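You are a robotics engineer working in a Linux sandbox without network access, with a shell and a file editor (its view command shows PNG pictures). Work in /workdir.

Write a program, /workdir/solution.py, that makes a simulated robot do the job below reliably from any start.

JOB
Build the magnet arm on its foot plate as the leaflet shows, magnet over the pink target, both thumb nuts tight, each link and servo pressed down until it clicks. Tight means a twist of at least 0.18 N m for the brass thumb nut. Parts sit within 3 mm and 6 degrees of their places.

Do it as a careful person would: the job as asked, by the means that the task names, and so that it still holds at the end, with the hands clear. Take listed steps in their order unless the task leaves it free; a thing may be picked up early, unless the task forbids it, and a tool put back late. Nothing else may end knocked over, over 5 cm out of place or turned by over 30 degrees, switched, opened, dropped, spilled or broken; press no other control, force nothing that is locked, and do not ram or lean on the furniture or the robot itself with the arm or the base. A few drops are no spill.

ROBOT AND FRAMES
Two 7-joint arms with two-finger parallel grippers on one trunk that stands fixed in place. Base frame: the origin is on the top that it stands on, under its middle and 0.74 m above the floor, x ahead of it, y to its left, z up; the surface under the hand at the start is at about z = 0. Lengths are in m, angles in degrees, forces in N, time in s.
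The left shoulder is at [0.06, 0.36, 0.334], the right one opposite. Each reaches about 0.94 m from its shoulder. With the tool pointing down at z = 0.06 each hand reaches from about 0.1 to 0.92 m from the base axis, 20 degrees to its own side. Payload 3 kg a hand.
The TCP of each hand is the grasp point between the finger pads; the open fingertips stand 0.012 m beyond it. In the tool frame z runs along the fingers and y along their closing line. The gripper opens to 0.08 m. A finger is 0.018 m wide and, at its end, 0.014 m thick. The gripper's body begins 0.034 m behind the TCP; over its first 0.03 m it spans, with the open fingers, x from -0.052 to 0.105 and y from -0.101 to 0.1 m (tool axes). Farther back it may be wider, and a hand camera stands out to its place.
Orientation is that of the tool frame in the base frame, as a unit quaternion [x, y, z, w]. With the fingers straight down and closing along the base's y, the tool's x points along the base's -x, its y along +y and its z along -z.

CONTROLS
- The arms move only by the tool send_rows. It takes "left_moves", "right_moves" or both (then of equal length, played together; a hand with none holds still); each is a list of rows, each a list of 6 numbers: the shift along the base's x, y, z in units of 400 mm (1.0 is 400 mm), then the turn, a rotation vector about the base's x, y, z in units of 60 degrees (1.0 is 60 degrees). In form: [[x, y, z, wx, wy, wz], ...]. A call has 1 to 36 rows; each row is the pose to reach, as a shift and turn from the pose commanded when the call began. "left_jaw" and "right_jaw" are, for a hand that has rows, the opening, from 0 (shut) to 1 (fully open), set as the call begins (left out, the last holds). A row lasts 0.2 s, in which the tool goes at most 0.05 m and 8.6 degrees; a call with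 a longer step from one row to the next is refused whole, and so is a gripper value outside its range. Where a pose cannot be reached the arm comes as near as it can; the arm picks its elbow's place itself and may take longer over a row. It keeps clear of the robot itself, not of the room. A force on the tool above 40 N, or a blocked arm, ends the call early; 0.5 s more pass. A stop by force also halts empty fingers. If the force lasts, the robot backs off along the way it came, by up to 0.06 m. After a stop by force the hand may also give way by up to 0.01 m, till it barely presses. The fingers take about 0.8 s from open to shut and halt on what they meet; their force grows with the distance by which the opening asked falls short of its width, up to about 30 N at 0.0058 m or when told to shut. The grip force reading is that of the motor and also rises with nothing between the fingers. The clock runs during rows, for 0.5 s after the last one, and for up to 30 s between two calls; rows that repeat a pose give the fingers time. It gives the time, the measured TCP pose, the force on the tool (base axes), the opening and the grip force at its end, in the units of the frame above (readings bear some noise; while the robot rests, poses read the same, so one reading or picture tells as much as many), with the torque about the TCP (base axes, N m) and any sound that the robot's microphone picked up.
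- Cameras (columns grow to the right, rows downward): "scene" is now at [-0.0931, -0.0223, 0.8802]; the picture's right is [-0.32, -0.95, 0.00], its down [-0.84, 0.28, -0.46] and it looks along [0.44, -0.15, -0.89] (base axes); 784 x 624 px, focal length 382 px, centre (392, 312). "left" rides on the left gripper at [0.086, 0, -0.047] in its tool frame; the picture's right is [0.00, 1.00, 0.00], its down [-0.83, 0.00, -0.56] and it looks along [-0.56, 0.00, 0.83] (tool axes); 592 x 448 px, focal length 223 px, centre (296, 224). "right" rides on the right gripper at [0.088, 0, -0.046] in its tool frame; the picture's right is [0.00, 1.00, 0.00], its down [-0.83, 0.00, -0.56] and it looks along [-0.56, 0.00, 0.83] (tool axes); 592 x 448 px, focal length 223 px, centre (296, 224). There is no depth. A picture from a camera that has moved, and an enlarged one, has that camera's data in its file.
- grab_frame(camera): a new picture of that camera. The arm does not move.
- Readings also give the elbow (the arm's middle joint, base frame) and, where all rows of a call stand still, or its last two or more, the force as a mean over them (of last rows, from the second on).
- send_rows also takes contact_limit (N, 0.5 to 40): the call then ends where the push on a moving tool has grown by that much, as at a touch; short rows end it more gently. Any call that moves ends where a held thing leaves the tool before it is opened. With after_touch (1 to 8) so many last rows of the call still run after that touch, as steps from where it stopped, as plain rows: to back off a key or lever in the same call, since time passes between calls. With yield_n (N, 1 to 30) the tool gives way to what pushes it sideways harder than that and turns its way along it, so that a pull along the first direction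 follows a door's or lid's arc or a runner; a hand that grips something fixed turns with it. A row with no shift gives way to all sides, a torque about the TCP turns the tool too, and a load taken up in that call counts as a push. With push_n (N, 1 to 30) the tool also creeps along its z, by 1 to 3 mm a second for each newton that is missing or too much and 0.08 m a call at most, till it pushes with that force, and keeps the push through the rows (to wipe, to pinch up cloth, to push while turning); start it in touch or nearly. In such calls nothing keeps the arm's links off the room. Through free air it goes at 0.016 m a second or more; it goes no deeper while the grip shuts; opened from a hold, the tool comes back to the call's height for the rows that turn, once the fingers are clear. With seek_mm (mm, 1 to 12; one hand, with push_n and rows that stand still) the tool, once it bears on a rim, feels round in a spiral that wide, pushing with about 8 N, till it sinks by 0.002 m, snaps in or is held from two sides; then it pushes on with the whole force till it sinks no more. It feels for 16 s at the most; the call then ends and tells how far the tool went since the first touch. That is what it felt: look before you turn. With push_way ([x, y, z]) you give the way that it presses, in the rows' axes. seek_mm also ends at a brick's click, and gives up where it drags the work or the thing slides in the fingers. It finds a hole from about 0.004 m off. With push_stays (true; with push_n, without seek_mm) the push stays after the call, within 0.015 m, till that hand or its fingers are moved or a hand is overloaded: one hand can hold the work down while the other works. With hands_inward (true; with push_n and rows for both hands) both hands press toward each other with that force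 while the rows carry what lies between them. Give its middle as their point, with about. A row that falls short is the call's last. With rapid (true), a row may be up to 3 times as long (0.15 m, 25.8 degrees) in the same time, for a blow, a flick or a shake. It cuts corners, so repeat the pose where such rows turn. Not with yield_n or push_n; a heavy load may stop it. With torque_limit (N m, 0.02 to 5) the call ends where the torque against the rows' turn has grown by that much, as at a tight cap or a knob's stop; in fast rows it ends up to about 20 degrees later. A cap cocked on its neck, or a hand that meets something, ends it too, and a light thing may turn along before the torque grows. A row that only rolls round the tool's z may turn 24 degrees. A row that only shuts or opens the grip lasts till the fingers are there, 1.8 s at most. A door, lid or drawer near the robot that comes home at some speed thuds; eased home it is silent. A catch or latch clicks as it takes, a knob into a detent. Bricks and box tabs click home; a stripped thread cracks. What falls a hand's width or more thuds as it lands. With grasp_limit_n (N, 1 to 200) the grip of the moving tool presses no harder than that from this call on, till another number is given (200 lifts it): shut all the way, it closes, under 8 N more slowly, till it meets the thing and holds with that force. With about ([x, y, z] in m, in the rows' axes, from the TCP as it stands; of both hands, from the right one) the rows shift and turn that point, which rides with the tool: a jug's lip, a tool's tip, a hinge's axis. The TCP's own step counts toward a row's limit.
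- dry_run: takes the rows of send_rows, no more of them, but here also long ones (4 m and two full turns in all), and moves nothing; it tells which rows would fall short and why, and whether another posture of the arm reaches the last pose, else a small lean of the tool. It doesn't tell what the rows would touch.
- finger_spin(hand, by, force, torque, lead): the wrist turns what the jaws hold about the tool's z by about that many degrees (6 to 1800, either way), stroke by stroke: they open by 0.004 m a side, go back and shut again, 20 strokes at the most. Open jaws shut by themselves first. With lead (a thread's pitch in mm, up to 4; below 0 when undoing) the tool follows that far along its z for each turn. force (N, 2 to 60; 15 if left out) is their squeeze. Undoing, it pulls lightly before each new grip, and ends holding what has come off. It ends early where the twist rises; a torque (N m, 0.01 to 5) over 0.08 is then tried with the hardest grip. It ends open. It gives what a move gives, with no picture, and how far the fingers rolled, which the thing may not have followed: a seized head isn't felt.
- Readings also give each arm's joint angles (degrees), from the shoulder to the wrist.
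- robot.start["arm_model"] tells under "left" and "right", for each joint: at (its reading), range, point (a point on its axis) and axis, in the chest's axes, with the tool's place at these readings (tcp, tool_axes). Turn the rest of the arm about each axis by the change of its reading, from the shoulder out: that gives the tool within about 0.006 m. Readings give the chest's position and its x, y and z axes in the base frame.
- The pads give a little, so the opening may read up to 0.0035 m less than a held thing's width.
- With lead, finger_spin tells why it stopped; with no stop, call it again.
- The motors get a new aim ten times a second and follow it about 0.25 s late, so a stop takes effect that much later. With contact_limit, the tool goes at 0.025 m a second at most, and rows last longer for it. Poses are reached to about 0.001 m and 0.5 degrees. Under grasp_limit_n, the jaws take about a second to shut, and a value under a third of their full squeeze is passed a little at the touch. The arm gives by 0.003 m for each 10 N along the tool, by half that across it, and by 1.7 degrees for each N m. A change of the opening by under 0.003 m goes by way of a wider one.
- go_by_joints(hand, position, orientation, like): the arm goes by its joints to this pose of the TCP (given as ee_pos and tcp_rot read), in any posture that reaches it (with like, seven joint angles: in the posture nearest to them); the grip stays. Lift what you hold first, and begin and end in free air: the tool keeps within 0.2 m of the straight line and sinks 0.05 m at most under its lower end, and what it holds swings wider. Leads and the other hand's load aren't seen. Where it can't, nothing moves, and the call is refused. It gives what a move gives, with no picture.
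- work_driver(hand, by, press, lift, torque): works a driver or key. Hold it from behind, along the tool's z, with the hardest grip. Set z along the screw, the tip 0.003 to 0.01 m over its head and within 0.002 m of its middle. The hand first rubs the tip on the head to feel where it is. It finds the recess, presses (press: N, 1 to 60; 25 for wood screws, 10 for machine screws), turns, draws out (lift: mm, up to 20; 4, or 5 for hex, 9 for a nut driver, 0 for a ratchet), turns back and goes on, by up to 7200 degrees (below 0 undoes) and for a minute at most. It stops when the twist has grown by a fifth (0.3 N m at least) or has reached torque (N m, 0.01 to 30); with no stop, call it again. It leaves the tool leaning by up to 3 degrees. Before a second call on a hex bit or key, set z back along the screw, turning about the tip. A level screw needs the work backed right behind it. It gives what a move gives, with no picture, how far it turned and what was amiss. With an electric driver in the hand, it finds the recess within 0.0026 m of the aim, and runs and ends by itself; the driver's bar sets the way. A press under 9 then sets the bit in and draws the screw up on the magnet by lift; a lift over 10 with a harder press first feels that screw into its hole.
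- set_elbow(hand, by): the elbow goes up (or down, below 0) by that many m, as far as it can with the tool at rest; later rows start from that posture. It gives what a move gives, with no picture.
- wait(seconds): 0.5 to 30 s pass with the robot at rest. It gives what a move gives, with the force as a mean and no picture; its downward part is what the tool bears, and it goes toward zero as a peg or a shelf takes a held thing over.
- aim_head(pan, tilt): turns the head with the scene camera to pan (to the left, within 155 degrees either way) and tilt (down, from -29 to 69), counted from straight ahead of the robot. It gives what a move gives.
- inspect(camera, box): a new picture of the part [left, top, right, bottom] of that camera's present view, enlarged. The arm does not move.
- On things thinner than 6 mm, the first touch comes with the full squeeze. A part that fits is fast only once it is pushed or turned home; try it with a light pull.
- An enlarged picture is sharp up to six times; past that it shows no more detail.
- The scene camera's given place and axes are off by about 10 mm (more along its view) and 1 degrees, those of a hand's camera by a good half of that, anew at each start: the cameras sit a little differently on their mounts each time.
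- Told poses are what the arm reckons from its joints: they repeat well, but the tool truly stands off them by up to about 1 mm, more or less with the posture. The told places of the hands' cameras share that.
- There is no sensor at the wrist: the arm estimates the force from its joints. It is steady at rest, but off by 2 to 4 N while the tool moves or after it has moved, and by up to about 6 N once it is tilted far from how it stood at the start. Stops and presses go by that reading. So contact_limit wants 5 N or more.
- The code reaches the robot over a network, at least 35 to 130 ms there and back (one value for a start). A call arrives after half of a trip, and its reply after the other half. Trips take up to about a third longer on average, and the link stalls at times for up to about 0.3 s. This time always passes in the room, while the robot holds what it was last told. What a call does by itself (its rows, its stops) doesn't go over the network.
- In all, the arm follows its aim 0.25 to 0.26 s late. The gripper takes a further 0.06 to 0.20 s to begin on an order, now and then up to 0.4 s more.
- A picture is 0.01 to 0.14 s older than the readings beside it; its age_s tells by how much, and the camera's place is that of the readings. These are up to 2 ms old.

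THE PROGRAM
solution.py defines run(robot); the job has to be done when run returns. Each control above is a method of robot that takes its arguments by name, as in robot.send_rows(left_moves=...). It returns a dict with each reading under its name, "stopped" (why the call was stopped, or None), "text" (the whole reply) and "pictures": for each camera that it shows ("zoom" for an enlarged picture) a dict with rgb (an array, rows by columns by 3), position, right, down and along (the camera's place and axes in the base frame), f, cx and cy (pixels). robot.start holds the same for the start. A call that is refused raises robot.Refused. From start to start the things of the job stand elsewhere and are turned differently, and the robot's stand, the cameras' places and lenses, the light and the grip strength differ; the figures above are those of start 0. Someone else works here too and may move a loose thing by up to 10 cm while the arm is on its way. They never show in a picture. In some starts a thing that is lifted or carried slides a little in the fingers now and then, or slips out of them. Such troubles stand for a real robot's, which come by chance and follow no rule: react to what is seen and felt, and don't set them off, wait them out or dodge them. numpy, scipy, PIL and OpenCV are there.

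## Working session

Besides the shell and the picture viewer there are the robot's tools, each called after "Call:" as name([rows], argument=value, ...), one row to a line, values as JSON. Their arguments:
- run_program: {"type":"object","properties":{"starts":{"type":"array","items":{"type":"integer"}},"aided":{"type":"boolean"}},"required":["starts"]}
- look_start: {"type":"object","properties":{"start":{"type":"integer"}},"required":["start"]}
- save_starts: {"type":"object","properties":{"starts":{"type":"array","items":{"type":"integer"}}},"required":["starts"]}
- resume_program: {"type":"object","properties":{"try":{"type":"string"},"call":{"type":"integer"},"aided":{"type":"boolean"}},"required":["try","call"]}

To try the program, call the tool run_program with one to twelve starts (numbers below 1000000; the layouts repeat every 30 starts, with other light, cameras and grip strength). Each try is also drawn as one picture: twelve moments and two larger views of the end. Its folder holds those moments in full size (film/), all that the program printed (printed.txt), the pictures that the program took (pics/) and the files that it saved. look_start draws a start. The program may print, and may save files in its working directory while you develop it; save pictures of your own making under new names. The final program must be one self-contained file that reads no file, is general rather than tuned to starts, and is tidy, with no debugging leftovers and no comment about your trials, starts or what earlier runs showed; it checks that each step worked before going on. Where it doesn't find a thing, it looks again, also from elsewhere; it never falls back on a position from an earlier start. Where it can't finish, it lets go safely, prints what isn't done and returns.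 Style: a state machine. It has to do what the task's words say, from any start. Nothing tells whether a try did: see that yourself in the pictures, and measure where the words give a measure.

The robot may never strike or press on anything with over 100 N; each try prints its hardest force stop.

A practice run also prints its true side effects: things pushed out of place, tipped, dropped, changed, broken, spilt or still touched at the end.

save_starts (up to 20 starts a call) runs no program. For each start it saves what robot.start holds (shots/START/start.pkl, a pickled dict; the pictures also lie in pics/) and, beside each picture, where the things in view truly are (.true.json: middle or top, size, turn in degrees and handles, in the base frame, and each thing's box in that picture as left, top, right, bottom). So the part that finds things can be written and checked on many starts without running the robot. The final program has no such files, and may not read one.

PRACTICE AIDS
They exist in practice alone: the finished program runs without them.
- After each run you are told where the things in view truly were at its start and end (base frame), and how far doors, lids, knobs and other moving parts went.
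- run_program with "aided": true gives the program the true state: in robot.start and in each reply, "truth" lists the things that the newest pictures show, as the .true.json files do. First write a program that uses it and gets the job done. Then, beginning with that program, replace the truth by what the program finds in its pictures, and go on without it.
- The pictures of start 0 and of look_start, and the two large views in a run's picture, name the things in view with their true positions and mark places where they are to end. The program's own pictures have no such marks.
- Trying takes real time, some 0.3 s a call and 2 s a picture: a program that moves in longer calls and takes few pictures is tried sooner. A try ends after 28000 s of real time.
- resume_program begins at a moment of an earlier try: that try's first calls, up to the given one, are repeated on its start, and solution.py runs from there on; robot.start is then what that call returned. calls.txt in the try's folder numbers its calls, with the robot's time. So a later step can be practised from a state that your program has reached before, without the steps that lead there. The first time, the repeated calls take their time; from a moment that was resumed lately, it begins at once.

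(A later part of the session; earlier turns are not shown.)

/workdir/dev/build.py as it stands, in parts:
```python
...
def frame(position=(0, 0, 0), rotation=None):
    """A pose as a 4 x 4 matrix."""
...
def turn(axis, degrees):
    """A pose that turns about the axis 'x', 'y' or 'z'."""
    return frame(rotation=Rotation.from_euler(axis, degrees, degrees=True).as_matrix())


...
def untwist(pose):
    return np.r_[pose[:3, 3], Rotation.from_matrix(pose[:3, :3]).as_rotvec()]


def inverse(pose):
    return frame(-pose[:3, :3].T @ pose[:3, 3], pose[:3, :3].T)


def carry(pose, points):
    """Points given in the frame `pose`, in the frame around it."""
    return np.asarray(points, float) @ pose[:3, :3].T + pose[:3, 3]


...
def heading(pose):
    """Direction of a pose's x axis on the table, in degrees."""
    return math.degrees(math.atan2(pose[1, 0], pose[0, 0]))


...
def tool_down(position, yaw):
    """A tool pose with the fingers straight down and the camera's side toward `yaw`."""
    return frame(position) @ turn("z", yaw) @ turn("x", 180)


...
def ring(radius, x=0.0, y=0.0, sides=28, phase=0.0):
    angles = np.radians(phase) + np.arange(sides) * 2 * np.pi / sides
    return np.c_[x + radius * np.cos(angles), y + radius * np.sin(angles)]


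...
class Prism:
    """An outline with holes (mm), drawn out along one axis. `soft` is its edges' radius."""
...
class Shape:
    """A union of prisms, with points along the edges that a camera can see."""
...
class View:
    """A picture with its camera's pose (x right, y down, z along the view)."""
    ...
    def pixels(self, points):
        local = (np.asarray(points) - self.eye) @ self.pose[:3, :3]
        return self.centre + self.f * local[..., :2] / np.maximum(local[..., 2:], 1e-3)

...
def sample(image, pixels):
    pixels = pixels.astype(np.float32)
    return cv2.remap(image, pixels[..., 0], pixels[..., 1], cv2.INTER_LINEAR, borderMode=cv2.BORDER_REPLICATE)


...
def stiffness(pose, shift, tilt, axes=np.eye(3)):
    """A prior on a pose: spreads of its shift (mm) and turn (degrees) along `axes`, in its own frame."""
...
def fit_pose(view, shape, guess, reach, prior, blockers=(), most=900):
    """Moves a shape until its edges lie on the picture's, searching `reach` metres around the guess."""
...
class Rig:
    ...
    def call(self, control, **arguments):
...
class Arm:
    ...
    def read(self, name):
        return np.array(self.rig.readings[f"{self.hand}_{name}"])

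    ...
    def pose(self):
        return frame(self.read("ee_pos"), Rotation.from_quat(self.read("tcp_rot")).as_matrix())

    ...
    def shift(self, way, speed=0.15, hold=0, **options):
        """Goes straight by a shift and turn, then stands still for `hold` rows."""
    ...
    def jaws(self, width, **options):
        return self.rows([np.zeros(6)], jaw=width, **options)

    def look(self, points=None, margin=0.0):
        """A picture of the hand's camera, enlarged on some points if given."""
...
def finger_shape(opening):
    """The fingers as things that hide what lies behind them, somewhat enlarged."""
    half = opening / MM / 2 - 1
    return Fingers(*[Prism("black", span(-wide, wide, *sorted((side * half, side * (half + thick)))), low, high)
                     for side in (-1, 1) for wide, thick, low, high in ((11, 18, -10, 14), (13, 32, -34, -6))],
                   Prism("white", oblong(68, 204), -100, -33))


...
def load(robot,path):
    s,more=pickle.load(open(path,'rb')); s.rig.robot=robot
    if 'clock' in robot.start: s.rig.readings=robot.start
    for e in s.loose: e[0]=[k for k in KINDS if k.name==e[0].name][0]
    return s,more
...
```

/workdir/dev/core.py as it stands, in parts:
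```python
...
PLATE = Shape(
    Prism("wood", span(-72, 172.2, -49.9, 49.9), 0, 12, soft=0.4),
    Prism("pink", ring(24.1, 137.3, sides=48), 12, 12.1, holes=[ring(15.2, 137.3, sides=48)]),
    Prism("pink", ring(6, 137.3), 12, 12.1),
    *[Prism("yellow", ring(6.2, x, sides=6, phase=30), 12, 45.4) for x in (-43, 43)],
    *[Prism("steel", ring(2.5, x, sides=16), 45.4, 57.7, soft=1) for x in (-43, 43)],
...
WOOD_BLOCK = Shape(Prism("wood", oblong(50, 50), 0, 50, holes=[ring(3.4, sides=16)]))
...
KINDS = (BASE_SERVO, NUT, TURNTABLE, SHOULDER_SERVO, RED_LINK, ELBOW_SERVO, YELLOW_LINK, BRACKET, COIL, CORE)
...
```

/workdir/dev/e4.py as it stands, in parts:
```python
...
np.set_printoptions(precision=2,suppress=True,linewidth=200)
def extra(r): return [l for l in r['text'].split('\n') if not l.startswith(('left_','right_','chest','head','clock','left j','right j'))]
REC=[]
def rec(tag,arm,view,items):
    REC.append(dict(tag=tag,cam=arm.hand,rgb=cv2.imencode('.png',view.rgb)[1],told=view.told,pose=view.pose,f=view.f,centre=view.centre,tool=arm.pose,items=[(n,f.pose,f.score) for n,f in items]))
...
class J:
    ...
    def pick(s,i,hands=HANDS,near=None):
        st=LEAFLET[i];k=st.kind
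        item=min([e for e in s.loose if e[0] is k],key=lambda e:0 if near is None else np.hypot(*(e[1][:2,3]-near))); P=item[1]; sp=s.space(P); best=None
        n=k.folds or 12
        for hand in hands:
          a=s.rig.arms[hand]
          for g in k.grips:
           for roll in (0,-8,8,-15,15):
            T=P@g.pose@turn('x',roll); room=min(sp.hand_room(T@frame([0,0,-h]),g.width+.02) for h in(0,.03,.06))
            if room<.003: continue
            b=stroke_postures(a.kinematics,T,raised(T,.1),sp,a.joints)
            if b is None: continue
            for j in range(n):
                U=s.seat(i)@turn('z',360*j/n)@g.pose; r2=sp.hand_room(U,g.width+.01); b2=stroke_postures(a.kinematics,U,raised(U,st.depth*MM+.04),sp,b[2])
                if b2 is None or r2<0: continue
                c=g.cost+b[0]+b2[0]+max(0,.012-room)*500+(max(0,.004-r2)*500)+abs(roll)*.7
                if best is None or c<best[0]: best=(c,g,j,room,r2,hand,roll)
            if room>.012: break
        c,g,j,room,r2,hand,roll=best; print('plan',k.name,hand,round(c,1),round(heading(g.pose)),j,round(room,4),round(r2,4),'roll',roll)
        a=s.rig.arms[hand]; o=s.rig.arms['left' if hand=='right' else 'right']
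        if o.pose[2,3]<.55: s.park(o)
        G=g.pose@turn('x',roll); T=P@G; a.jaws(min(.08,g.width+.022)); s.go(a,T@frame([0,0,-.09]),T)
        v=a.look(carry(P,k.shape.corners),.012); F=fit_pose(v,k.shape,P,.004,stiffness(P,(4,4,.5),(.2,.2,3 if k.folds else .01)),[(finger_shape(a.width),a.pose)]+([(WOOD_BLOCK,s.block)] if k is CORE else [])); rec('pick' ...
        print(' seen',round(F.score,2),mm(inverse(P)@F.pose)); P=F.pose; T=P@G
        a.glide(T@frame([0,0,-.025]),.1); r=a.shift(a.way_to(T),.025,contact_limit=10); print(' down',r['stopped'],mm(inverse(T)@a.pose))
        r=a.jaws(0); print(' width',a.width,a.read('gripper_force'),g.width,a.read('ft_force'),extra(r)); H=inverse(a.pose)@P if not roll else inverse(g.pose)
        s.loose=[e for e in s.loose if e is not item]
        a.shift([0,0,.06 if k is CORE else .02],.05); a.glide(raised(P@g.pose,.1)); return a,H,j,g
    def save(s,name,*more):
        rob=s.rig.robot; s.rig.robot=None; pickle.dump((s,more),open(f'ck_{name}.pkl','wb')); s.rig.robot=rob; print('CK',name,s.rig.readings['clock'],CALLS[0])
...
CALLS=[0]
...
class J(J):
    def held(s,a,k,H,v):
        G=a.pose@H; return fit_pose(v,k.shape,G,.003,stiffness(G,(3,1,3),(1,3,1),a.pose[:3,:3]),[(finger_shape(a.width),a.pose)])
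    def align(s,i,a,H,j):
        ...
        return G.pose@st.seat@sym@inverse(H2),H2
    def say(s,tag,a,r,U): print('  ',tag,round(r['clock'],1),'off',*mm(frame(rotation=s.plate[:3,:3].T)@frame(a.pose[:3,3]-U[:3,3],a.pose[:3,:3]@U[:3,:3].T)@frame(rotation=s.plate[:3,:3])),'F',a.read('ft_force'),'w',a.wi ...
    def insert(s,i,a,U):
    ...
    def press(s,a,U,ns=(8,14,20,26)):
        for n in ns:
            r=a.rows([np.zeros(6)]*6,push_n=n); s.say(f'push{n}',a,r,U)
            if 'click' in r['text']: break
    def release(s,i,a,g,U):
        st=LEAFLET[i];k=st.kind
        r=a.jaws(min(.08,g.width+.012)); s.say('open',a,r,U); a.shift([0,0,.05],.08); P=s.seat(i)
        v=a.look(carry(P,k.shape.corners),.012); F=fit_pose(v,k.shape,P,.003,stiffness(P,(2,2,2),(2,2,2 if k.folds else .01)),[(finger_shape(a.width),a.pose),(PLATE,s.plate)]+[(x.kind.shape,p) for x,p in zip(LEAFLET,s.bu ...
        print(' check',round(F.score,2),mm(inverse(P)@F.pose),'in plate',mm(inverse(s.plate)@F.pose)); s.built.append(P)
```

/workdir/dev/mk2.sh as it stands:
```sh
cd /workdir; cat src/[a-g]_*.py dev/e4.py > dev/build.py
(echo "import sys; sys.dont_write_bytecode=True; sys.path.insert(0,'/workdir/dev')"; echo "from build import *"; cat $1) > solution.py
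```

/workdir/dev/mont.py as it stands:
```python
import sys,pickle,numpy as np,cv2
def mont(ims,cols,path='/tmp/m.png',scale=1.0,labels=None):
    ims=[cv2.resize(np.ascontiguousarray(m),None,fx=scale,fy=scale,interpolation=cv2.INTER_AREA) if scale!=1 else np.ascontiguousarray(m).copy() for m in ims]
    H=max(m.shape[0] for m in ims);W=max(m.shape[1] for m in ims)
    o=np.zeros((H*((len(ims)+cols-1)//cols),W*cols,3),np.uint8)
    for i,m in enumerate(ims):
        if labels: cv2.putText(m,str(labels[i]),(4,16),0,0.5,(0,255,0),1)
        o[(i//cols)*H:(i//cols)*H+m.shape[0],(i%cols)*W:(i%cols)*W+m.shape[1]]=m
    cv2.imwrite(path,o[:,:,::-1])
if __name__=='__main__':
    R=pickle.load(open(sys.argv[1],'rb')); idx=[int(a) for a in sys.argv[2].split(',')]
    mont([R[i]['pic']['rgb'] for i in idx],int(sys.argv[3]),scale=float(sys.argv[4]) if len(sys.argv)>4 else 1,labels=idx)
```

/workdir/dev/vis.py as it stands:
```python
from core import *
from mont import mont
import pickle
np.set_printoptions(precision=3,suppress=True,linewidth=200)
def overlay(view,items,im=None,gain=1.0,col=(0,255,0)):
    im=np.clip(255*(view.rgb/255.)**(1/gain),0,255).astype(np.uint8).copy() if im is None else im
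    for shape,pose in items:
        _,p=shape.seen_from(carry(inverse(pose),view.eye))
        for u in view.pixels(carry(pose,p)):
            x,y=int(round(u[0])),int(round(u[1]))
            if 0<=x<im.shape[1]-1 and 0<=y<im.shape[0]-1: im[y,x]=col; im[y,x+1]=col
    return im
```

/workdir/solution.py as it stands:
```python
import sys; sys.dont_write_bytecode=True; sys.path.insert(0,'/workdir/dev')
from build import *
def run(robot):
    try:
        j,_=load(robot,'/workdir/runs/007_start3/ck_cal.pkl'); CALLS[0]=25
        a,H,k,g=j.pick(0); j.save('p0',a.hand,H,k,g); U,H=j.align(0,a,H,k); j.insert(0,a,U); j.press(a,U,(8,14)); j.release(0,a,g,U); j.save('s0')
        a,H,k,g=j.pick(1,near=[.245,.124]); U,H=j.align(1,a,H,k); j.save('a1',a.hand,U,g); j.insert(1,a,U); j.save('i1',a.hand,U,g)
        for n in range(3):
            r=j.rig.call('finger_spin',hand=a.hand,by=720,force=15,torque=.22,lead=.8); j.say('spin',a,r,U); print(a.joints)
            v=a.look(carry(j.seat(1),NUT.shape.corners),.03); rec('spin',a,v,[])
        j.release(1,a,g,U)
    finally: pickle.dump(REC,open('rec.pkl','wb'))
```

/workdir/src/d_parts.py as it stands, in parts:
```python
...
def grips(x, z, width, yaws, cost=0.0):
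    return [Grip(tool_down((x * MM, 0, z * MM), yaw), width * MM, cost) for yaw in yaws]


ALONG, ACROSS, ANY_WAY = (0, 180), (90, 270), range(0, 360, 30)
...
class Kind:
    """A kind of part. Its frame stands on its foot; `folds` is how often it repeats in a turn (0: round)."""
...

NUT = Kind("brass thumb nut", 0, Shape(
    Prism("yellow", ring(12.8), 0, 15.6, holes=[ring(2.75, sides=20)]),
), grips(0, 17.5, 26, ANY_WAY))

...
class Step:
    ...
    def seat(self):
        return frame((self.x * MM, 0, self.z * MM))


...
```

Call:
resume_program(try="runs/007_start3", call=25, aided=true)

```text
start 3: the program ran to its end; ended at 137 s after 54 calls; force stops 0; side effects: none; picture: runs/008_start3/film.png
truly, at the start (base frame, m): base servo middle [0.433, 0.021, 0.024], turned -102.0 degrees; red magnet coil middle [0.355, 0.286, 0.027], turned -167.0 degrees; steel magnet core middle [0.181, -0.16, 0.047], turned 102.0 degrees; brass thumb nut middle [0.245, 0.124, 0.008], turned -5.0 degrees; brass thumb nut middle [0.272, -0.016, 0.008], turned 23.0 degrees; grey turntable middle [0.265, -0.156, 0.011], turned -70.0 degrees; shoulder servo middle [0.178, 0.069, 0.026], turned 122.0 degrees; red link middle [0.29, -0.311, 0.055], turned -151.0 degrees; elbow servo middle [0.347, -0.196, 0.021], turned -21.0 degrees; yellow link middle [0.123, 0.174, 0.018], turned 11.0 degrees; blue magnet bracket middle [0.438, -0.288, 0.006], turned -177.0 degrees; magnet arm leaflet middle [0.587, -0.008, 0.133], turned -86.0 degrees
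truly, at the end (base frame, m): base servo middle [0.354, 0.08, 0.037], turned -90.0 degrees; red magnet coil middle [0.355, 0.286, 0.027], turned -167.0 degrees; steel magnet core middle [0.181, -0.16, 0.047], turned 102.0 degrees; brass thumb nut middle [0.409, 0.216, 0.008], turned -150.0 degrees; brass thumb nut middle [0.272, -0.016, 0.008], turned 23.0 degrees; grey turntable middle [0.265, -0.156, 0.011], turned -70.0 degrees; shoulder servo middle [0.178, 0.069, 0.026], turned 122.0 degrees; red link middle [0.29, -0.311, 0.055], turned -151.0 degrees; elbow servo middle [0.347, -0.196, 0.021], turned -21.0 degrees; yellow link middle [0.123, 0.174, 0.018], turned 11.0 degrees; blue magnet bracket middle [0.438, -0.288, 0.006], turned -177.0 degrees; magnet arm leaflet middle [0.587, -0.008, 0.133], turned -86.0 degrees; drilled wood block middle [0.181, -0.16, 0.025], turned -78.0 degrees; red thumb nut middle [0.224, 0.491, 0.081], turned -90.0 degrees; black output gear middle [0.224, 0.491, 0.048], turned -90.0 degrees; blue bridge middle [0.224, 0.51, 0.052], turned -90.0 degrees
.11] F [-0.6 -0.5  2.8] w 0.0133 stopped in row 3 (left hand): the force on the tool changed by as much as was asked; the commanded pose now lies on the row's line, as far along as the tool got ["stopped in row 3 (left hand): the force on the tool changed by as much as was asked; the commanded pose now lies on the row's line, as far along as the tool got"]
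   push8 69.0 off [0.51 0.31 0.7 ] [0.28 0.12 0.11] F [0.9 1.  7.1] w 0.0133 None []
   push14 70.8 off [0.51 0.41 0.7 ] [ 0.16  0.12 -0.  ] F [-2.9  2.5 13.6] w 0.0133 None []
   open 72.8 off [0.51 0.41 0.7 ] [0.05 0.12 0.11] F [-1.1 -0.5  1. ] w 0.0262 None []
 check 0.64 (array([1.91, 0.43, 1.13]), array([ 0.27, -0.09,  0.29])) in plate (array([ 1.91,  0.43, 13.83]), array([ 0.27, -0.09,  0.29]))
CK s0 74.2 51
plan brass thumb nut right 6.1 30 3 0.0088 0.0032 roll 0
 seen 0.36 (array([-0.  , -0.64,  0.33]), array([-0.29, -0.17,  0.  ]))
 down None (array([ 0.04,  0.86, -0.46]), array([ 0.19, -0.39, -0.18]))
 width 0.0252 32.4 0.026000000000000002 [-0.4 -0.8 -0.7] []
 held 0.31 (array([-10.91,  -9.55,  -7.05]), array([-3.93,  3.58, -0.11])) base 0.56 1006 (array([0.94, 0.34, 1.25]), array([ 0.02,  0.02, -0.06]))
CK a1 98.7 65
   pre 101.6 off [ 0.14  0.07 12.21] [ 0.01 -0.32 -0.06] F [-0.3 -1.2 -1.4] w 0.0252 None []
   mouth 103.4 off [-0.16  0.07  3.21] [-0.02 -0.21 -0.05] F [-0.3 -0.4 -0.8] w 0.0252 None []
   slide 104.4 off [ 0.04  0.07 -1.89] [-0.02 -0.21 -0.05] F [-1.3  0.4 -0.6] w 0.0252 None []
CK i1 104.4 70
   spin 128.9 off [  2.47 -10.93  -4.69] [  -7.57    6.09 -109.84] F [-1.  -0.6  0.6] w 0.0 the grip shut on nothing ['fingers rolled: 290.0', 'strokes: 2', 'stopped: the grip shut on nothing']
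[ 66.4  27.4  -6.8 126.4   6.1  21.6 -44.8]
   spin 131.2 off [  2.47 -10.93  -4.69] [  -7.57    6.09 -109.84] F [-1.3 -0.6 -0.3] w 0.0 the jaws are shut, and hold nothing ['fingers rolled: 0.0', 'strokes: 0', 'stopped: the jaws are shut, and hold nothing']
[ 66.4  27.4  -6.8 126.4   6.1  21.6 -44.8]
   spin 133.4 off [  2.47 -10.93  -4.69] [  -7.57    6.09 -109.84] F [-1.1 -0.9 -0.5] w 0.0 the jaws are shut, and hold nothing ['fingers rolled: 0.0', 'strokes: 0', 'stopped: the jaws are shut, and hold nothing']
[ 66.4  27.4  -6.8 126.4   6.1  21.6 -44.8]
   open 135.0 off [  2.47 -10.93  -4.69] [  -7.57    6.09 -109.84] F [-1.4 -0.9 -0.6] w 0.0381 None []
 check 0.1 (array([-1.36, -1.69, -2.16]), array([-1.73,  1.19, -0.  ])) in plate (array([-44.36,  -1.69,  46.54]), array([-1.73,  1.19, -0.  ]))
```

```bash
cd /workdir && cat runs/008*/printed.txt | cut -c1-260 | head -20; cat > dev/show.py <<'E'
from vis import *
import sys
R=pickle.load(open(sys.argv[1]+'/rec.pkl','rb'))
SH={k.name:k.shape for k in KINDS}; SH['plate']=PLATE; SH['block']=WOOD_BLOCK
def view(e):
    rgb=cv2.imdecode(e['rgb'],1); t=e['told']
    v=View(dict(rgb=rgb,position=t[:3,3],right=t[:3,0],down=t[:3,1],along=t[:3,2],f=e['f'],cx=e['centre'][0]+.5,cy=e['centre'][1]+.5)); v.pose=e['pose']; return v
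if __name__=='__main__':
    if len(sys.argv)<3:
        for i,e in enumerate(R): print(i,e['tag'],e['cam'],[(n,round(s,2)) for n,p,s in e['items']])
    else:
        idx=[int(a) for a in sys.argv[2].split(',')]; ims=[]
        for i in idx:
            e=R[i]; v=view(e); ims.append(overlay(v,[(SH[n],p) for n,p,s in e['items']] if len(sys.argv)<6 else [],gain=1.3))
        mont(ims,int(sys.argv[3]),scale=float(sys.argv[4]),labels=[f"{i} {R[i]['tag']}" for i in idx])
E
cd dev; python3 show.py ../runs/008_start3; python3 show.py ../runs/008_start3 0,1,2,3,4,5 3 0.6
```

```text
plan base servo left 7.9 -90 0 0.0293 0.0143 roll 0
 seen 0.67 (array([ 0.89,  1.27, -0.18]), array([0.13, 0.02, 0.21]))
 down None (array([ 0.45, -0.47, -0.48]), array([0.25, 0.11, 0.03]))
 width 0.0133 32.1 0.014 [-0.9 -0.7  0.7] []
CK p0 56.9 36
 held 0.64 (array([ 2.03, -0.62,  1.13]), array([ 0.82, -0.16,  0.02])) base 0.69 971 (array([ 1.17, -0.21,  0.26]), array([ 0.01, -0.19,  0.2 ]))
   pre 63.9 off [ 0.21  0.01 15.4 ] [-0.07  0.12  0.11] F [-0.8  0.4  0.3] w 0.0133 None []
   mouth 65.8 off [0.11 0.11 6.7 ] [0.05 0.12 0.11] F [-0.4 -1.4  0.1] w 0.0133 None []
   slide 67.2 off [0.31 0.31 0.7 ] [0.05 0.12 0.11] F [-0.6 -0.5  2.8] w 0.0133 stopped in row 3 (left hand): the force on the tool changed by as much as was asked; the commanded pose now lies on the row's line, as far along as the tool got ["stopped in row 3 
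   push8 69.0 off [0.51 0.31 0.7 ] [0.28 0.12 0.11] F [0.9 1.  7.1] w 0.0133 None []
   push14 70.8 off [0.51 0.41 0.7 ] [ 0.16  0.12 -0.  ] F [-2.9  2.5 13.6] w 0.0133 None []
   open 72.8 off [0.51 0.41 0.7 ] [0.05 0.12 0.11] F [-1.1 -0.5  1. ] w 0.0262 None []
 check 0.64 (array([1.91, 0.43, 1.13]), array([ 0.27, -0.09,  0.29])) in plate (array([ 1.91,  0.43, 13.83]), array([ 0.27, -0.09,  0.29]))
CK s0 74.2 51
plan brass thumb nut right 6.1 30 3 0.0088 0.0032 roll 0
 seen 0.36 (array([-0.  , -0.64,  0.33]), array([-0.29, -0.17,  0.  ]))
 down None (array([ 0.04,  0.86, -0.46]), array([ 0.19, -0.39, -0.18]))
 width 0.0252 32.4 0.026000000000000002 [-0.4 -0.8 -0.7] []
 held 0.31 (array([-10.91,  -9.55,  -7.05]), array([-3.93,  3.58, -0.11])) base 0.56 1006 (array([0.94, 0.34, 1.25]), array([ 0.02,  0.02, -0.06]))
CK a1 98.7 65
0 pick left [('base servo', 0.67)]
1 align left [('base servo', 0.64), ('plate', 0.69)]
2 check left [('base servo', 0.64)]
3 pick right [('brass thumb nut', 0.36)]
4 align right [('brass thumb nut', 0.31), ('base servo', 0.56)]
5 spin right []
6 spin right []
7 spin right []
8 check right [('brass thumb nut', 0.1)]
```

View /tmp/m.png

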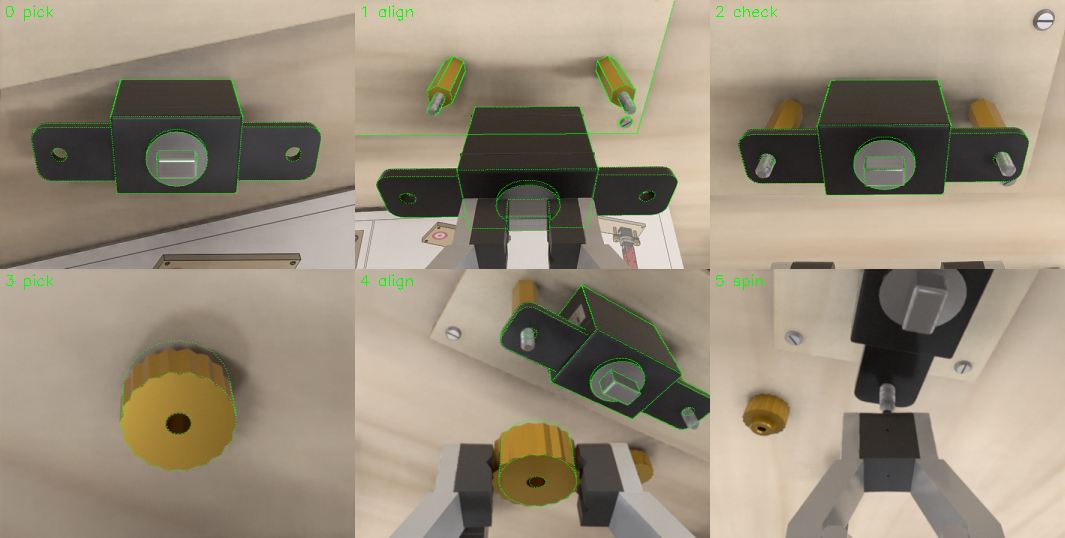

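```bash
cd /workdir/dev; python3 - <<'E'
import sys; sys.argv=['x','../runs/008_start3']
from show import *
a=view(R[4]); b=view(R[5])
n=R[4]['items'][0][1]; print(inverse(R[4]['tool'])@n)
G=R[4]['tool']@inverse(tool_down((0,0,.0175),30))
im=overlay(a,[(NUT.shape,n)]); im=overlay(a,[(NUT.shape,G)],im,col=(255,0,0))
mont([cv2.resize(im[220:448,150:450],None,fx=2,fy=2,interpolation=cv2.INTER_CUBIC),cv2.resize(b.rgb[170:310,20:200],None,fx=3.2,fy=3.2,interpolation=cv2.INTER_CUBIC)],2)
E
```

```text
[[ 0.861  0.502  0.082 -0.014]
 [ 0.506 -0.862 -0.031  0.002]
 [ 0.055  0.068 -0.996  0.025]
 [ 0.     0.     0.     1.   ]]
```

View /tmp/m.png

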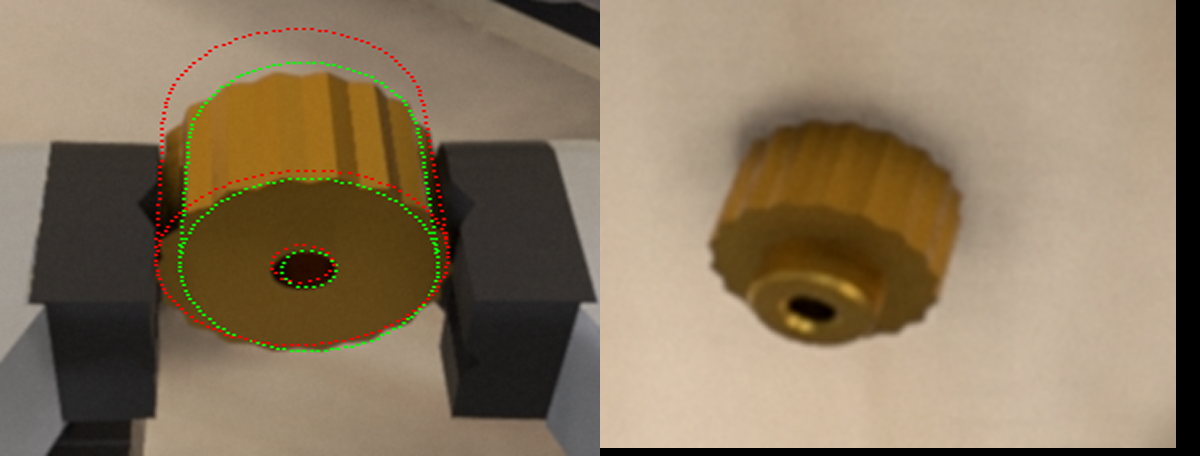

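```bash
cd /workdir/dev; cat > t7.py <<'E'
import sys; sys.argv=['x','../runs/008_start3']
from show import *
v=view(R[3]); P=R[3]['items'][0][1]
# rectify top face
g=np.arange(-16,16,.05)*MM; X,Y=np.meshgrid(g,g)
pts=carry(P,np.c_[X.ravel(),Y.ravel(),np.full(X.size,.0156)]); u=v.pixels(pts).reshape(len(g),len(g),2)
top=sample(v.rgb,u)
ang=np.radians(np.arange(0,360,.5)); rr=np.arange(11,14.5,.02)*MM
pts=carry(P,np.stack([np.outer(np.cos(ang),rr),np.outer(np.sin(ang),rr),np.full((len(ang),len(rr)),.0156)],-1).reshape(-1,3)); pol=sample(v.rgb,v.pixels(pts).reshape(len(ang),len(rr),2))
mont([top,pol[:640],view(R[6]).rgb],3)
E
python3 t7.py
```

```text
(no output)
```

View /tmp/m.png

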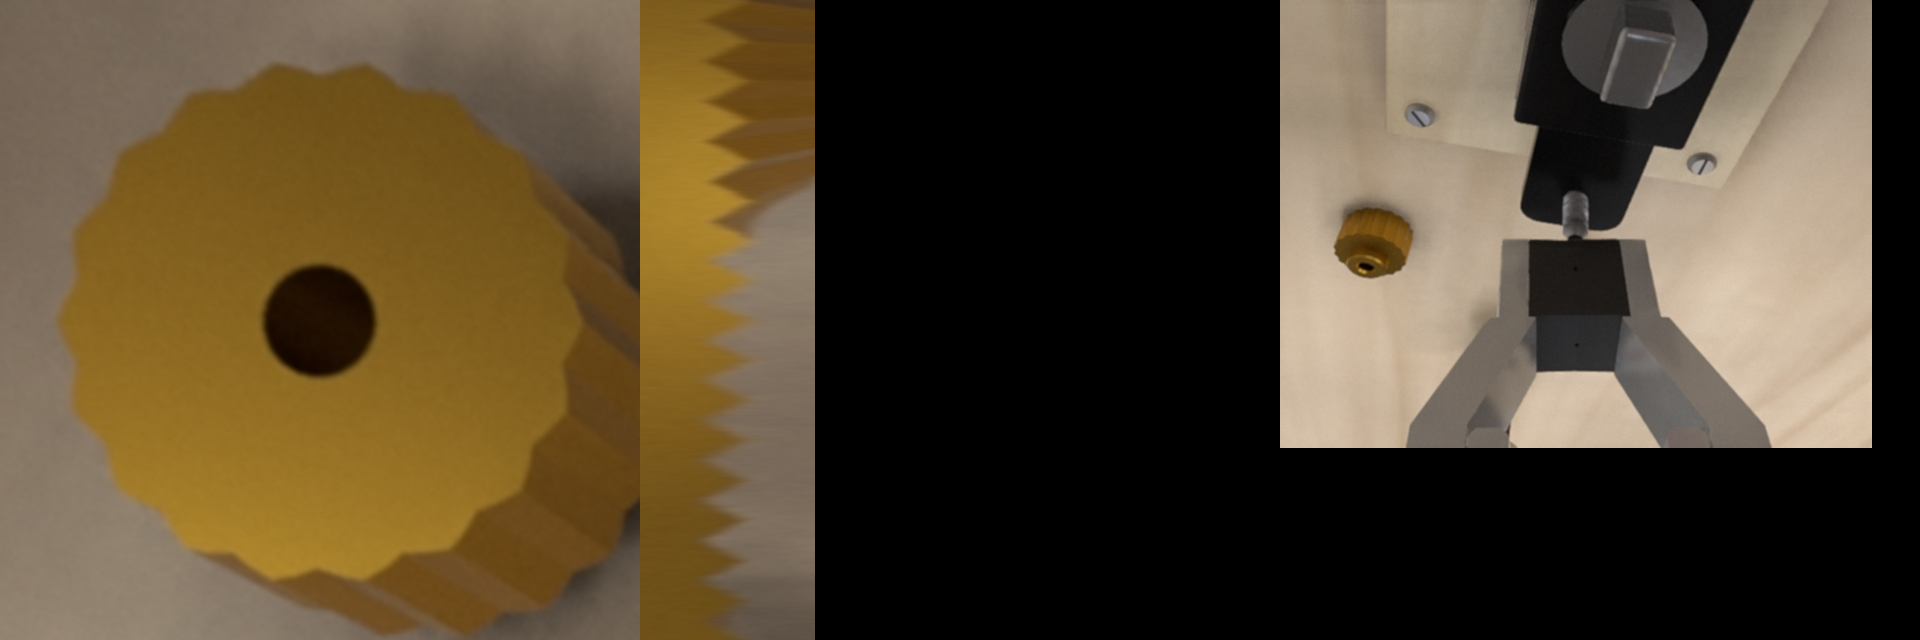

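```bash
cd /workdir/dev; cat > t7.py <<'E'
import sys; sys.argv=['x','../runs/008_start3']
from show import *
def nut(h,rh,H=16,ro=13,ri=12.3):
    return Shape(Prism("yellow", ring(1,sides=36)*np.tile([ro,ri],18)[:,None], h, H, holes=[ring(2.8, sides=20)]),Prism("yellow",ring(rh),0,h,holes=[ring(2.8,sides=20)],soft=.5))
v3=view(R[3]); P3=R[3]['items'][0][1]; v6=view(R[5]); v4=view(R[4]); G=R[4]['tool']@inverse(tool_down((0,0,.0175),30))
P6=frame([.409,.216,.016])@turn('x',180)
for h,rh in ((4,6),(4.5,6),(5,6),(5,6.5),(5.5,6),(6,6),(5,5.5)):
    s=nut(h,rh); out=[]
    for v,P,pr in ((v3,P3,(2,2,.5)),(v6,P6,(4,4,2)),(v4,G,(2,2,1))):
        F=max((fit_pose(v,s,P@turn('z',a),.003,stiffness(P,pr,(.5,.5,10)),[(finger_shape(.0252),R[4]['tool'])] if v is v4 else []) for a in (0,7,14)),key=lambda F:F.score); out.append(F)
    print(h,rh,[(round(F.score,2),untwist(inverse(P)@F.pose)[:3]*1000) for F,P in zip(out,(P3,P6,G))])
    if (h,rh)==(5,6): ims=[overlay(v,[(s,F.pose)]) for v,F in zip((v3,v6,v4),out)]
mont([ims[0][100:400,150:450],cv2.resize(ims[1][190:290,45:145],None,fx=3,fy=3),cv2.resize(ims[2][240:410,195:365],(300,300))],3,scale=1.5)
E
python3 t7.py
```

```text
Traceback (most recent call last):
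  File "/workdir/dev/t7.py", line 10, in <module>
    F=max((fit_pose(v,s,P@turn('z',a),.003,stiffness(P,pr,(.5,.5,10)),[(finger_shape(.0252),R[4]['tool'])] if v is v4 else []) for a in (0,7,14)),key=lambda F:F.score); out.append(F)
  File "/workdir/dev/t7.py", line 10, in <genexpr>
    F=max((fit_pose(v,s,P@turn('z',a),.003,stiffness(P,pr,(.5,.5,10)),[(finger_shape(.0252),R[4]['tool'])] if v is v4 else []) for a in (0,7,14)),key=lambda F:F.score); out.append(F)
                                                                        ^^^^^^^^^^^^
NameError: name 'finger_shape' is not defined
```

View /tmp/m.png

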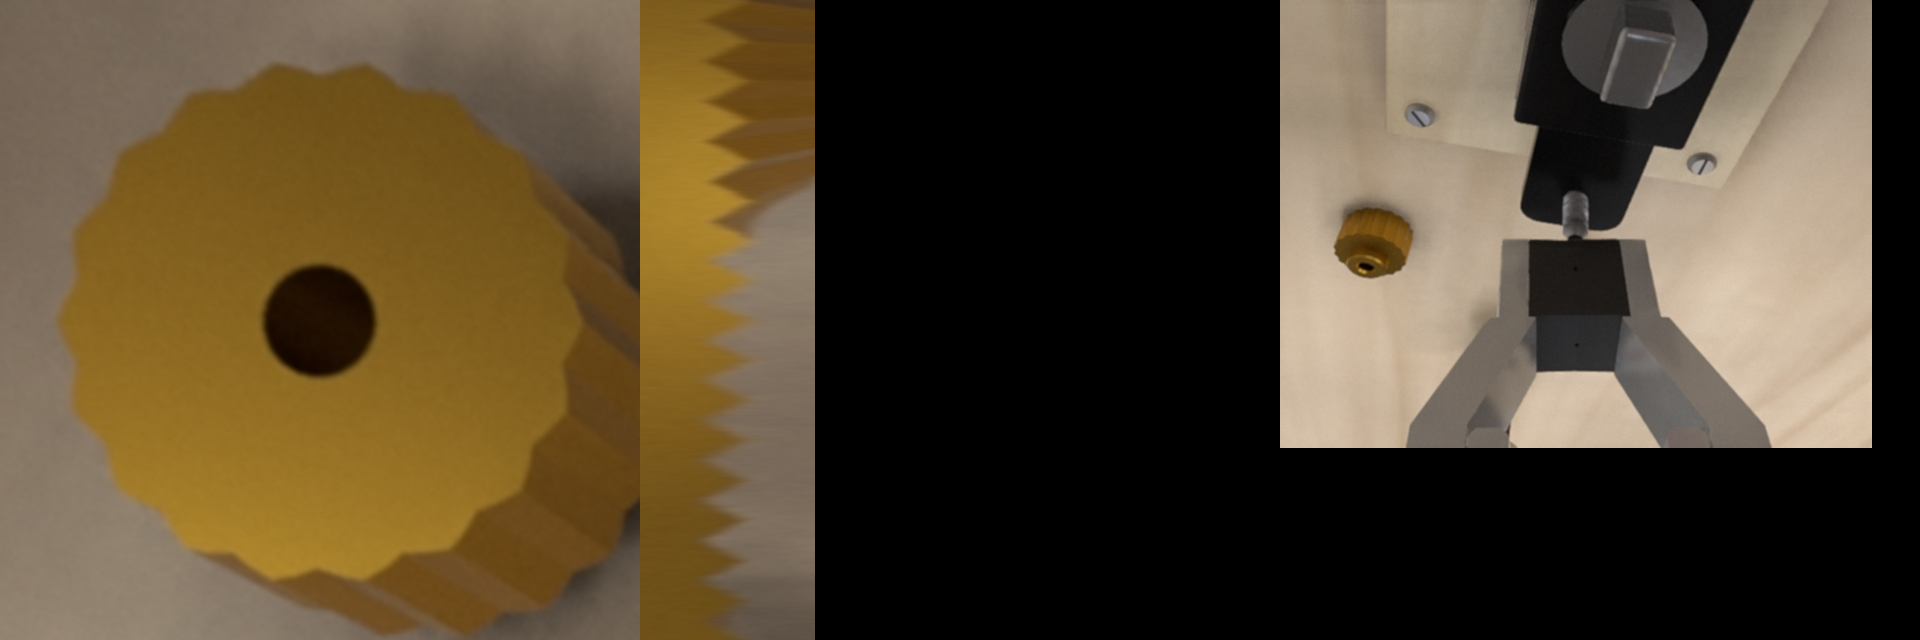

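```bash
cd /workdir/dev; sed -i 's/^from core import \*/from build import */' vis.py; python3 t7.py
```

```text
4 6 [(0.68, array([0.289, 0.339, 0.592])), (0.34, array([ 0.691, -1.176,  1.268])), (0.58, array([0.923, 0.533, 0.846]))]
4.5 6 [(0.73, array([0.503, 0.475, 0.812])), (0.41, array([ 0.435,  0.253, -0.157])), (0.62, array([-0.063, -0.158,  0.187]))]
5 6 [(0.76, array([0.808, 0.679, 1.138])), (0.47, array([ 0.33 ,  0.877, -0.791])), (0.73, array([0.869, 0.499, 0.818]))]
5 6.5 [(0.76, array([0.808, 0.679, 1.138])), (0.49, array([ 0.391,  0.484, -0.512])), (0.73, array([0.869, 0.499, 0.818]))]
5.5 6 [(0.75, array([1.108, 0.878, 1.475])), (0.47, array([ 0.256,  1.242, -1.235])), (0.71, array([1.74 , 1.105, 1.4  ]))]
6 6 [(0.71, array([1.191, 0.946, 1.59 ])), (0.42, array([ 0.175,  1.571, -1.622])), (0.57, array([2.48 , 1.614, 1.891]))]
5 5.5 [(0.76, array([0.808, 0.679, 1.138])), (0.42, array([ 0.377,  0.859, -0.784])), (0.73, array([0.869, 0.499, 0.818]))]
```

```bash
cd /workdir; sed -n '24,28p;50,53p' runs/008*/calls.txt; tail -2 runs/008*/calls.txt; python3 - <<'E'
s=open('src/d_parts.py').read()
s=s.replace('''NUT = Kind("brass thumb nut", 0, Shape(
    Prism("yellow", ring(12.8), 0, 15.6, holes=[ring(2.75, sides=20)]),
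''','''NUT = Kind("brass thumb nut", 18, Shape(
    Prism("yellow", ring(6.5), 0, 5, holes=[ring(2.8, sides=20)], soft=0.5),
    Prism("yellow", ring(1, sides=36) * np.tile([[13.1], [12.4]], (18, 1)), 5, 16, holes=[ring(2.8, sides=20)]),
''')
s=s.replace("grips(0, 17.5, 26, ANY_WAY))","grips(0, 17.5, 26, ANY_WAY))")
open('src/d_parts.py','w').write(s)
s=open('dev/e4.py').read()
s=s.replace("stiffness(G,(3,1,3),(1,3,1),a.pose[:3,:3])","stiffness(G,(1.5,.7,.7),(.5,1.5,10 if k is NUT else .7),a.pose[:3,:3])")
s=s.replace("(.2,.2,3 if k.folds else .01))","(.2,.2,10 if k is NUT else 3 if k.folds else .01))")
s=s.replace("n=k.folds or 12","n=12 if k is NUT else k.folds or 12")
s=s.replace("s.say(f'push{n}',a,r,U)","s.say(f'push{n}',a,r,U)").replace("def extra(r): return [l for","def extra(r): return [l[:150] for").replace("'w',a.width,r['stopped'],extra(r))","'w',a.width,extra(r))")
open('dev/e4.py','w').write(s)
E
cat > dev/e4a.py <<'E'
def run(robot):
    try:
        j,_=load(robot,'/workdir/runs/008_start3/ck_s0.pkl'); CALLS[0]=51
        a,H,k,g=j.pick(1,near=[.245,.124]); U,H=j.align(1,a,H,k); j.save('a1',a.hand,U,g); j.insert(1,a,U); j.save('i1',a.hand,U,g)
        v=a.look(carry(j.seat(1),NUT.shape.corners),.03); rec('spin',a,v,[])
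        for n in range(4):
            r=j.rig.call('finger_spin',hand=a.hand,by=720,force=15,torque=.22,lead=.8); j.say('spin',a,r,U); print(a.joints)
            v=a.look(carry(j.seat(1),NUT.shape.corners),.03); rec('spin',a,v,[])
        j.release(1,a,g,U)
    finally: pickle.dump(REC,open('rec.pkl','wb'))
E
sh dev/mk2.sh dev/e4a.py && python3 -c "import solution"
```

```text
24 38.3 s go_by_joints
25 38.5 s inspect
26 42.2 s go_by_joints
27 45.0 s go_by_joints
28 46.4 s send_rows
50 74.2 s send_rows
51 74.3 s inspect
52 80.3 s go_by_joints
53 82.1 s go_by_joints
78 136.4 s send_rows
79 136.6 s inspect
```

Call:
resume_program(try="runs/008_start3", call=51, aided=true)

```text
start 3: the program ran to its end; ended at 324 s after 33 calls; force stops 0; side effects: none; picture: runs/009_start3/film.png
truly, at the start (base frame, m): base servo middle [0.433, 0.021, 0.024], turned -102.0 degrees; red magnet coil middle [0.355, 0.286, 0.027], turned -167.0 degrees; steel magnet core middle [0.181, -0.16, 0.047], turned 102.0 degrees; brass thumb nut middle [0.245, 0.124, 0.008], turned -5.0 degrees; brass thumb nut middle [0.272, -0.016, 0.008], turned 23.0 degrees; grey turntable middle [0.265, -0.156, 0.011], turned -70.0 degrees; shoulder servo middle [0.178, 0.069, 0.026], turned 122.0 degrees; red link middle [0.29, -0.311, 0.055], turned -151.0 degrees; elbow servo middle [0.347, -0.196, 0.021], turned -21.0 degrees; yellow link middle [0.123, 0.174, 0.018], turned 11.0 degrees; blue magnet bracket middle [0.438, -0.288, 0.006], turned -177.0 degrees; magnet arm leaflet middle [0.587, -0.008, 0.133], turned -86.0 degrees
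truly, at the end (base frame, m): base servo middle [0.354, 0.08, 0.037], turned -90.0 degrees; red magnet coil middle [0.355, 0.286, 0.027], turned -167.0 degrees; steel magnet core middle [0.181, -0.16, 0.047], turned 102.0 degrees; brass thumb nut middle [0.354, 0.123, 0.057], turned -30.0 degrees; brass thumb nut middle [0.272, -0.016, 0.008], turned 23.0 degrees; grey turntable middle [0.265, -0.156, 0.011], turned -70.0 degrees; shoulder servo middle [0.178, 0.069, 0.026], turned 122.0 degrees; red link middle [0.29, -0.311, 0.055], turned -151.0 degrees; elbow servo middle [0.347, -0.196, 0.021], turned -21.0 degrees; yellow link middle [0.123, 0.174, 0.018], turned 11.0 degrees; blue magnet bracket middle [0.438, -0.288, 0.006], turned -177.0 degrees; magnet arm leaflet middle [0.587, -0.008, 0.133], turned -86.0 degrees; drilled wood block middle [0.181, -0.16, 0.025], turned -78.0 degrees; red thumb nut middle [0.224, 0.491, 0.081], turned -90.0 degrees; black output gear middle [0.224, 0.491, 0.048], turned -90.0 degrees; blue bridge middle [0.224, 0.51, 0.052], turned -90.0 degrees
plan brass thumb nut right 6.1 30 3 0.0088 0.0032 roll 0
 seen 0.77 (array([ 0.44, -0.31,  0.17]), array([ 0.04, -0.14,  0.08]))
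 down None (array([0.16, 0.68, 0.27]), array([ 0.32,  0.16, -0.21]))
 width 0.0252 32.1 0.026000000000000002 [ 0.6 -1.1 -0.8] []
 held 0.76 (array([ 0.26, -0.33,  1.01]), array([ 0.6 , -0.36,  0.04])) base 0.56 996 (array([0.7 , 0.43, 1.03]), array([ 0.03,  0.05, -0.06]))
CK a1 97.1 65
   pre 101.8 off [ 0.2   0.34 12.02] [ 0.14  0.13 -0.3 ] F [-0.8 -0.9 -0.9] w 0.0252 []
   mouth 103.7 off [-1.   -0.66  5.52] [0.14 0.14 0.2 ] F [-0.8 -0.3  0. ] w 0.0252 ["stopped in row 6 (right hand): the force on the tool changed by as much as was asked; the commanded pose now lies on the row's line, as far along as t"]
   seek 109.3 off [-0.9  -0.66  5.32] [ 0.24  0.64 -0.3 ] F [ 0.   0.  -0.3] w 0.0252 ['the right tool went since the first touch: [0.0, -0.0001, -0.0002]', 'stopped in row 2 (right hand): it sank and bears again, or is held from two sides; the commanded pose is now the measured one']
CK i1 109.3 72
   spin 151.7 off [-0.6  -0.76  4.62] [  1.1    0.2  179.36] F [-0.4 -1.2 -1.3] w 0.0395 ['fingers rolled: 720.0', 'strokes: 5']
[ 60.9  27.7  -2.1 124.1   2.9  27.4  27.1]
   spin 204.3 off [-0.8  -0.56  2.62] [  0.63  -0.11 178.53] F [-1.7 -0.1 -0.8] w 0.0399 ['fingers rolled: 720.0', 'strokes: 6']
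[ 51.9  28.2   6.3 123.8  -6.4  27.7  34.6]
   spin 256.4 off [-0.6  -0.56  0.62] [  0.42  -0.72 177.81] F [-0.5 -1.1 -0.2] w 0.0388 ['fingers rolled: 720.0', 'strokes: 6']
[ 53.3  28.3   5.  123.8  -6.   27.3  35.2]
   spin 321.8 off [-0.7  -0.76  0.12] [   0.92    1.04 -106.72] F [-0.6 -1.1 -1.3] w 0.0388 ['fingers rolled: 643.0', 'strokes: 7', 'stopped: the twist at the wrist rose to the torque asked for']
[ 36.4  30.5  20.9 123.1 -23.4  29.3 -28.1]
   open 322.8 off [-0.7  -0.66  0.12] [   0.92    1.04 -106.72] F [-0.3 -0.6 -1.5] w 0.0388 []
 check 0.78 (array([-0.47, -0.1 ,  0.56]), array([ 0.1 , -0.32, -0.66])) in plate (array([-43.47,  -0.1 ,  49.26]), array([ 0.1 , -0.32, -0.66]))
```

```bash
cd /workdir; tail -12 runs/009*/calls.txt; cat > dev/e4a.py <<'E'
def run(robot):
    try:
        j,(hand,U,g)=load(robot,'/workdir/runs/009_start3/ck_i1.pkl'); CALLS[0]=81; a=j.rig.arms[hand]
        def nut():
            r=j.rig.call('grab_frame',camera=hand); return [(t['centre'],t['yaw']) for t in r['truth'] if 'brass' in t['name'] and t['centre'][2]>.03]
        r=a.jaws(.039); print(r['text'], nut())
        a.shift([0,0,0,0,0,1.0]); a.jaws(0); print(a.read('wrist_torque'),a.joints,nut())
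        for k in range(14):
            r=a.shift([0,0,0,0,0,-math.radians(2)],hold=2); print(k,round(heading(a.pose),1),a.read('wrist_torque')*100,a.read('ft_force'),extra(r),nut() if k%2 else '')
        a.jaws(.039); print(a.read('wrist_torque'),nut())
        for t in (.3,.4,.6,1.0):
            r=j.rig.call('finger_spin',hand=a.hand,by=90,force=15,torque=t,lead=.8); j.say(f'spin{t}',a,r,U); print(nut())
    finally: pickle.dump(REC,open('rec.pkl','wb'))
E
sh dev/mk2.sh dev/e4a.py && python3 -c "import solution"
```

```text
73 109.4 s inspect
74 151.7 s finger_spin
75 151.9 s inspect
76 204.3 s finger_spin
77 204.4 s inspect
78 256.4 s finger_spin
79 256.5 s inspect
80 321.8 s finger_spin
81 321.9 s inspect
82 322.8 s send_rows
83 324.2 s send_rows
84 324.3 s inspect
```

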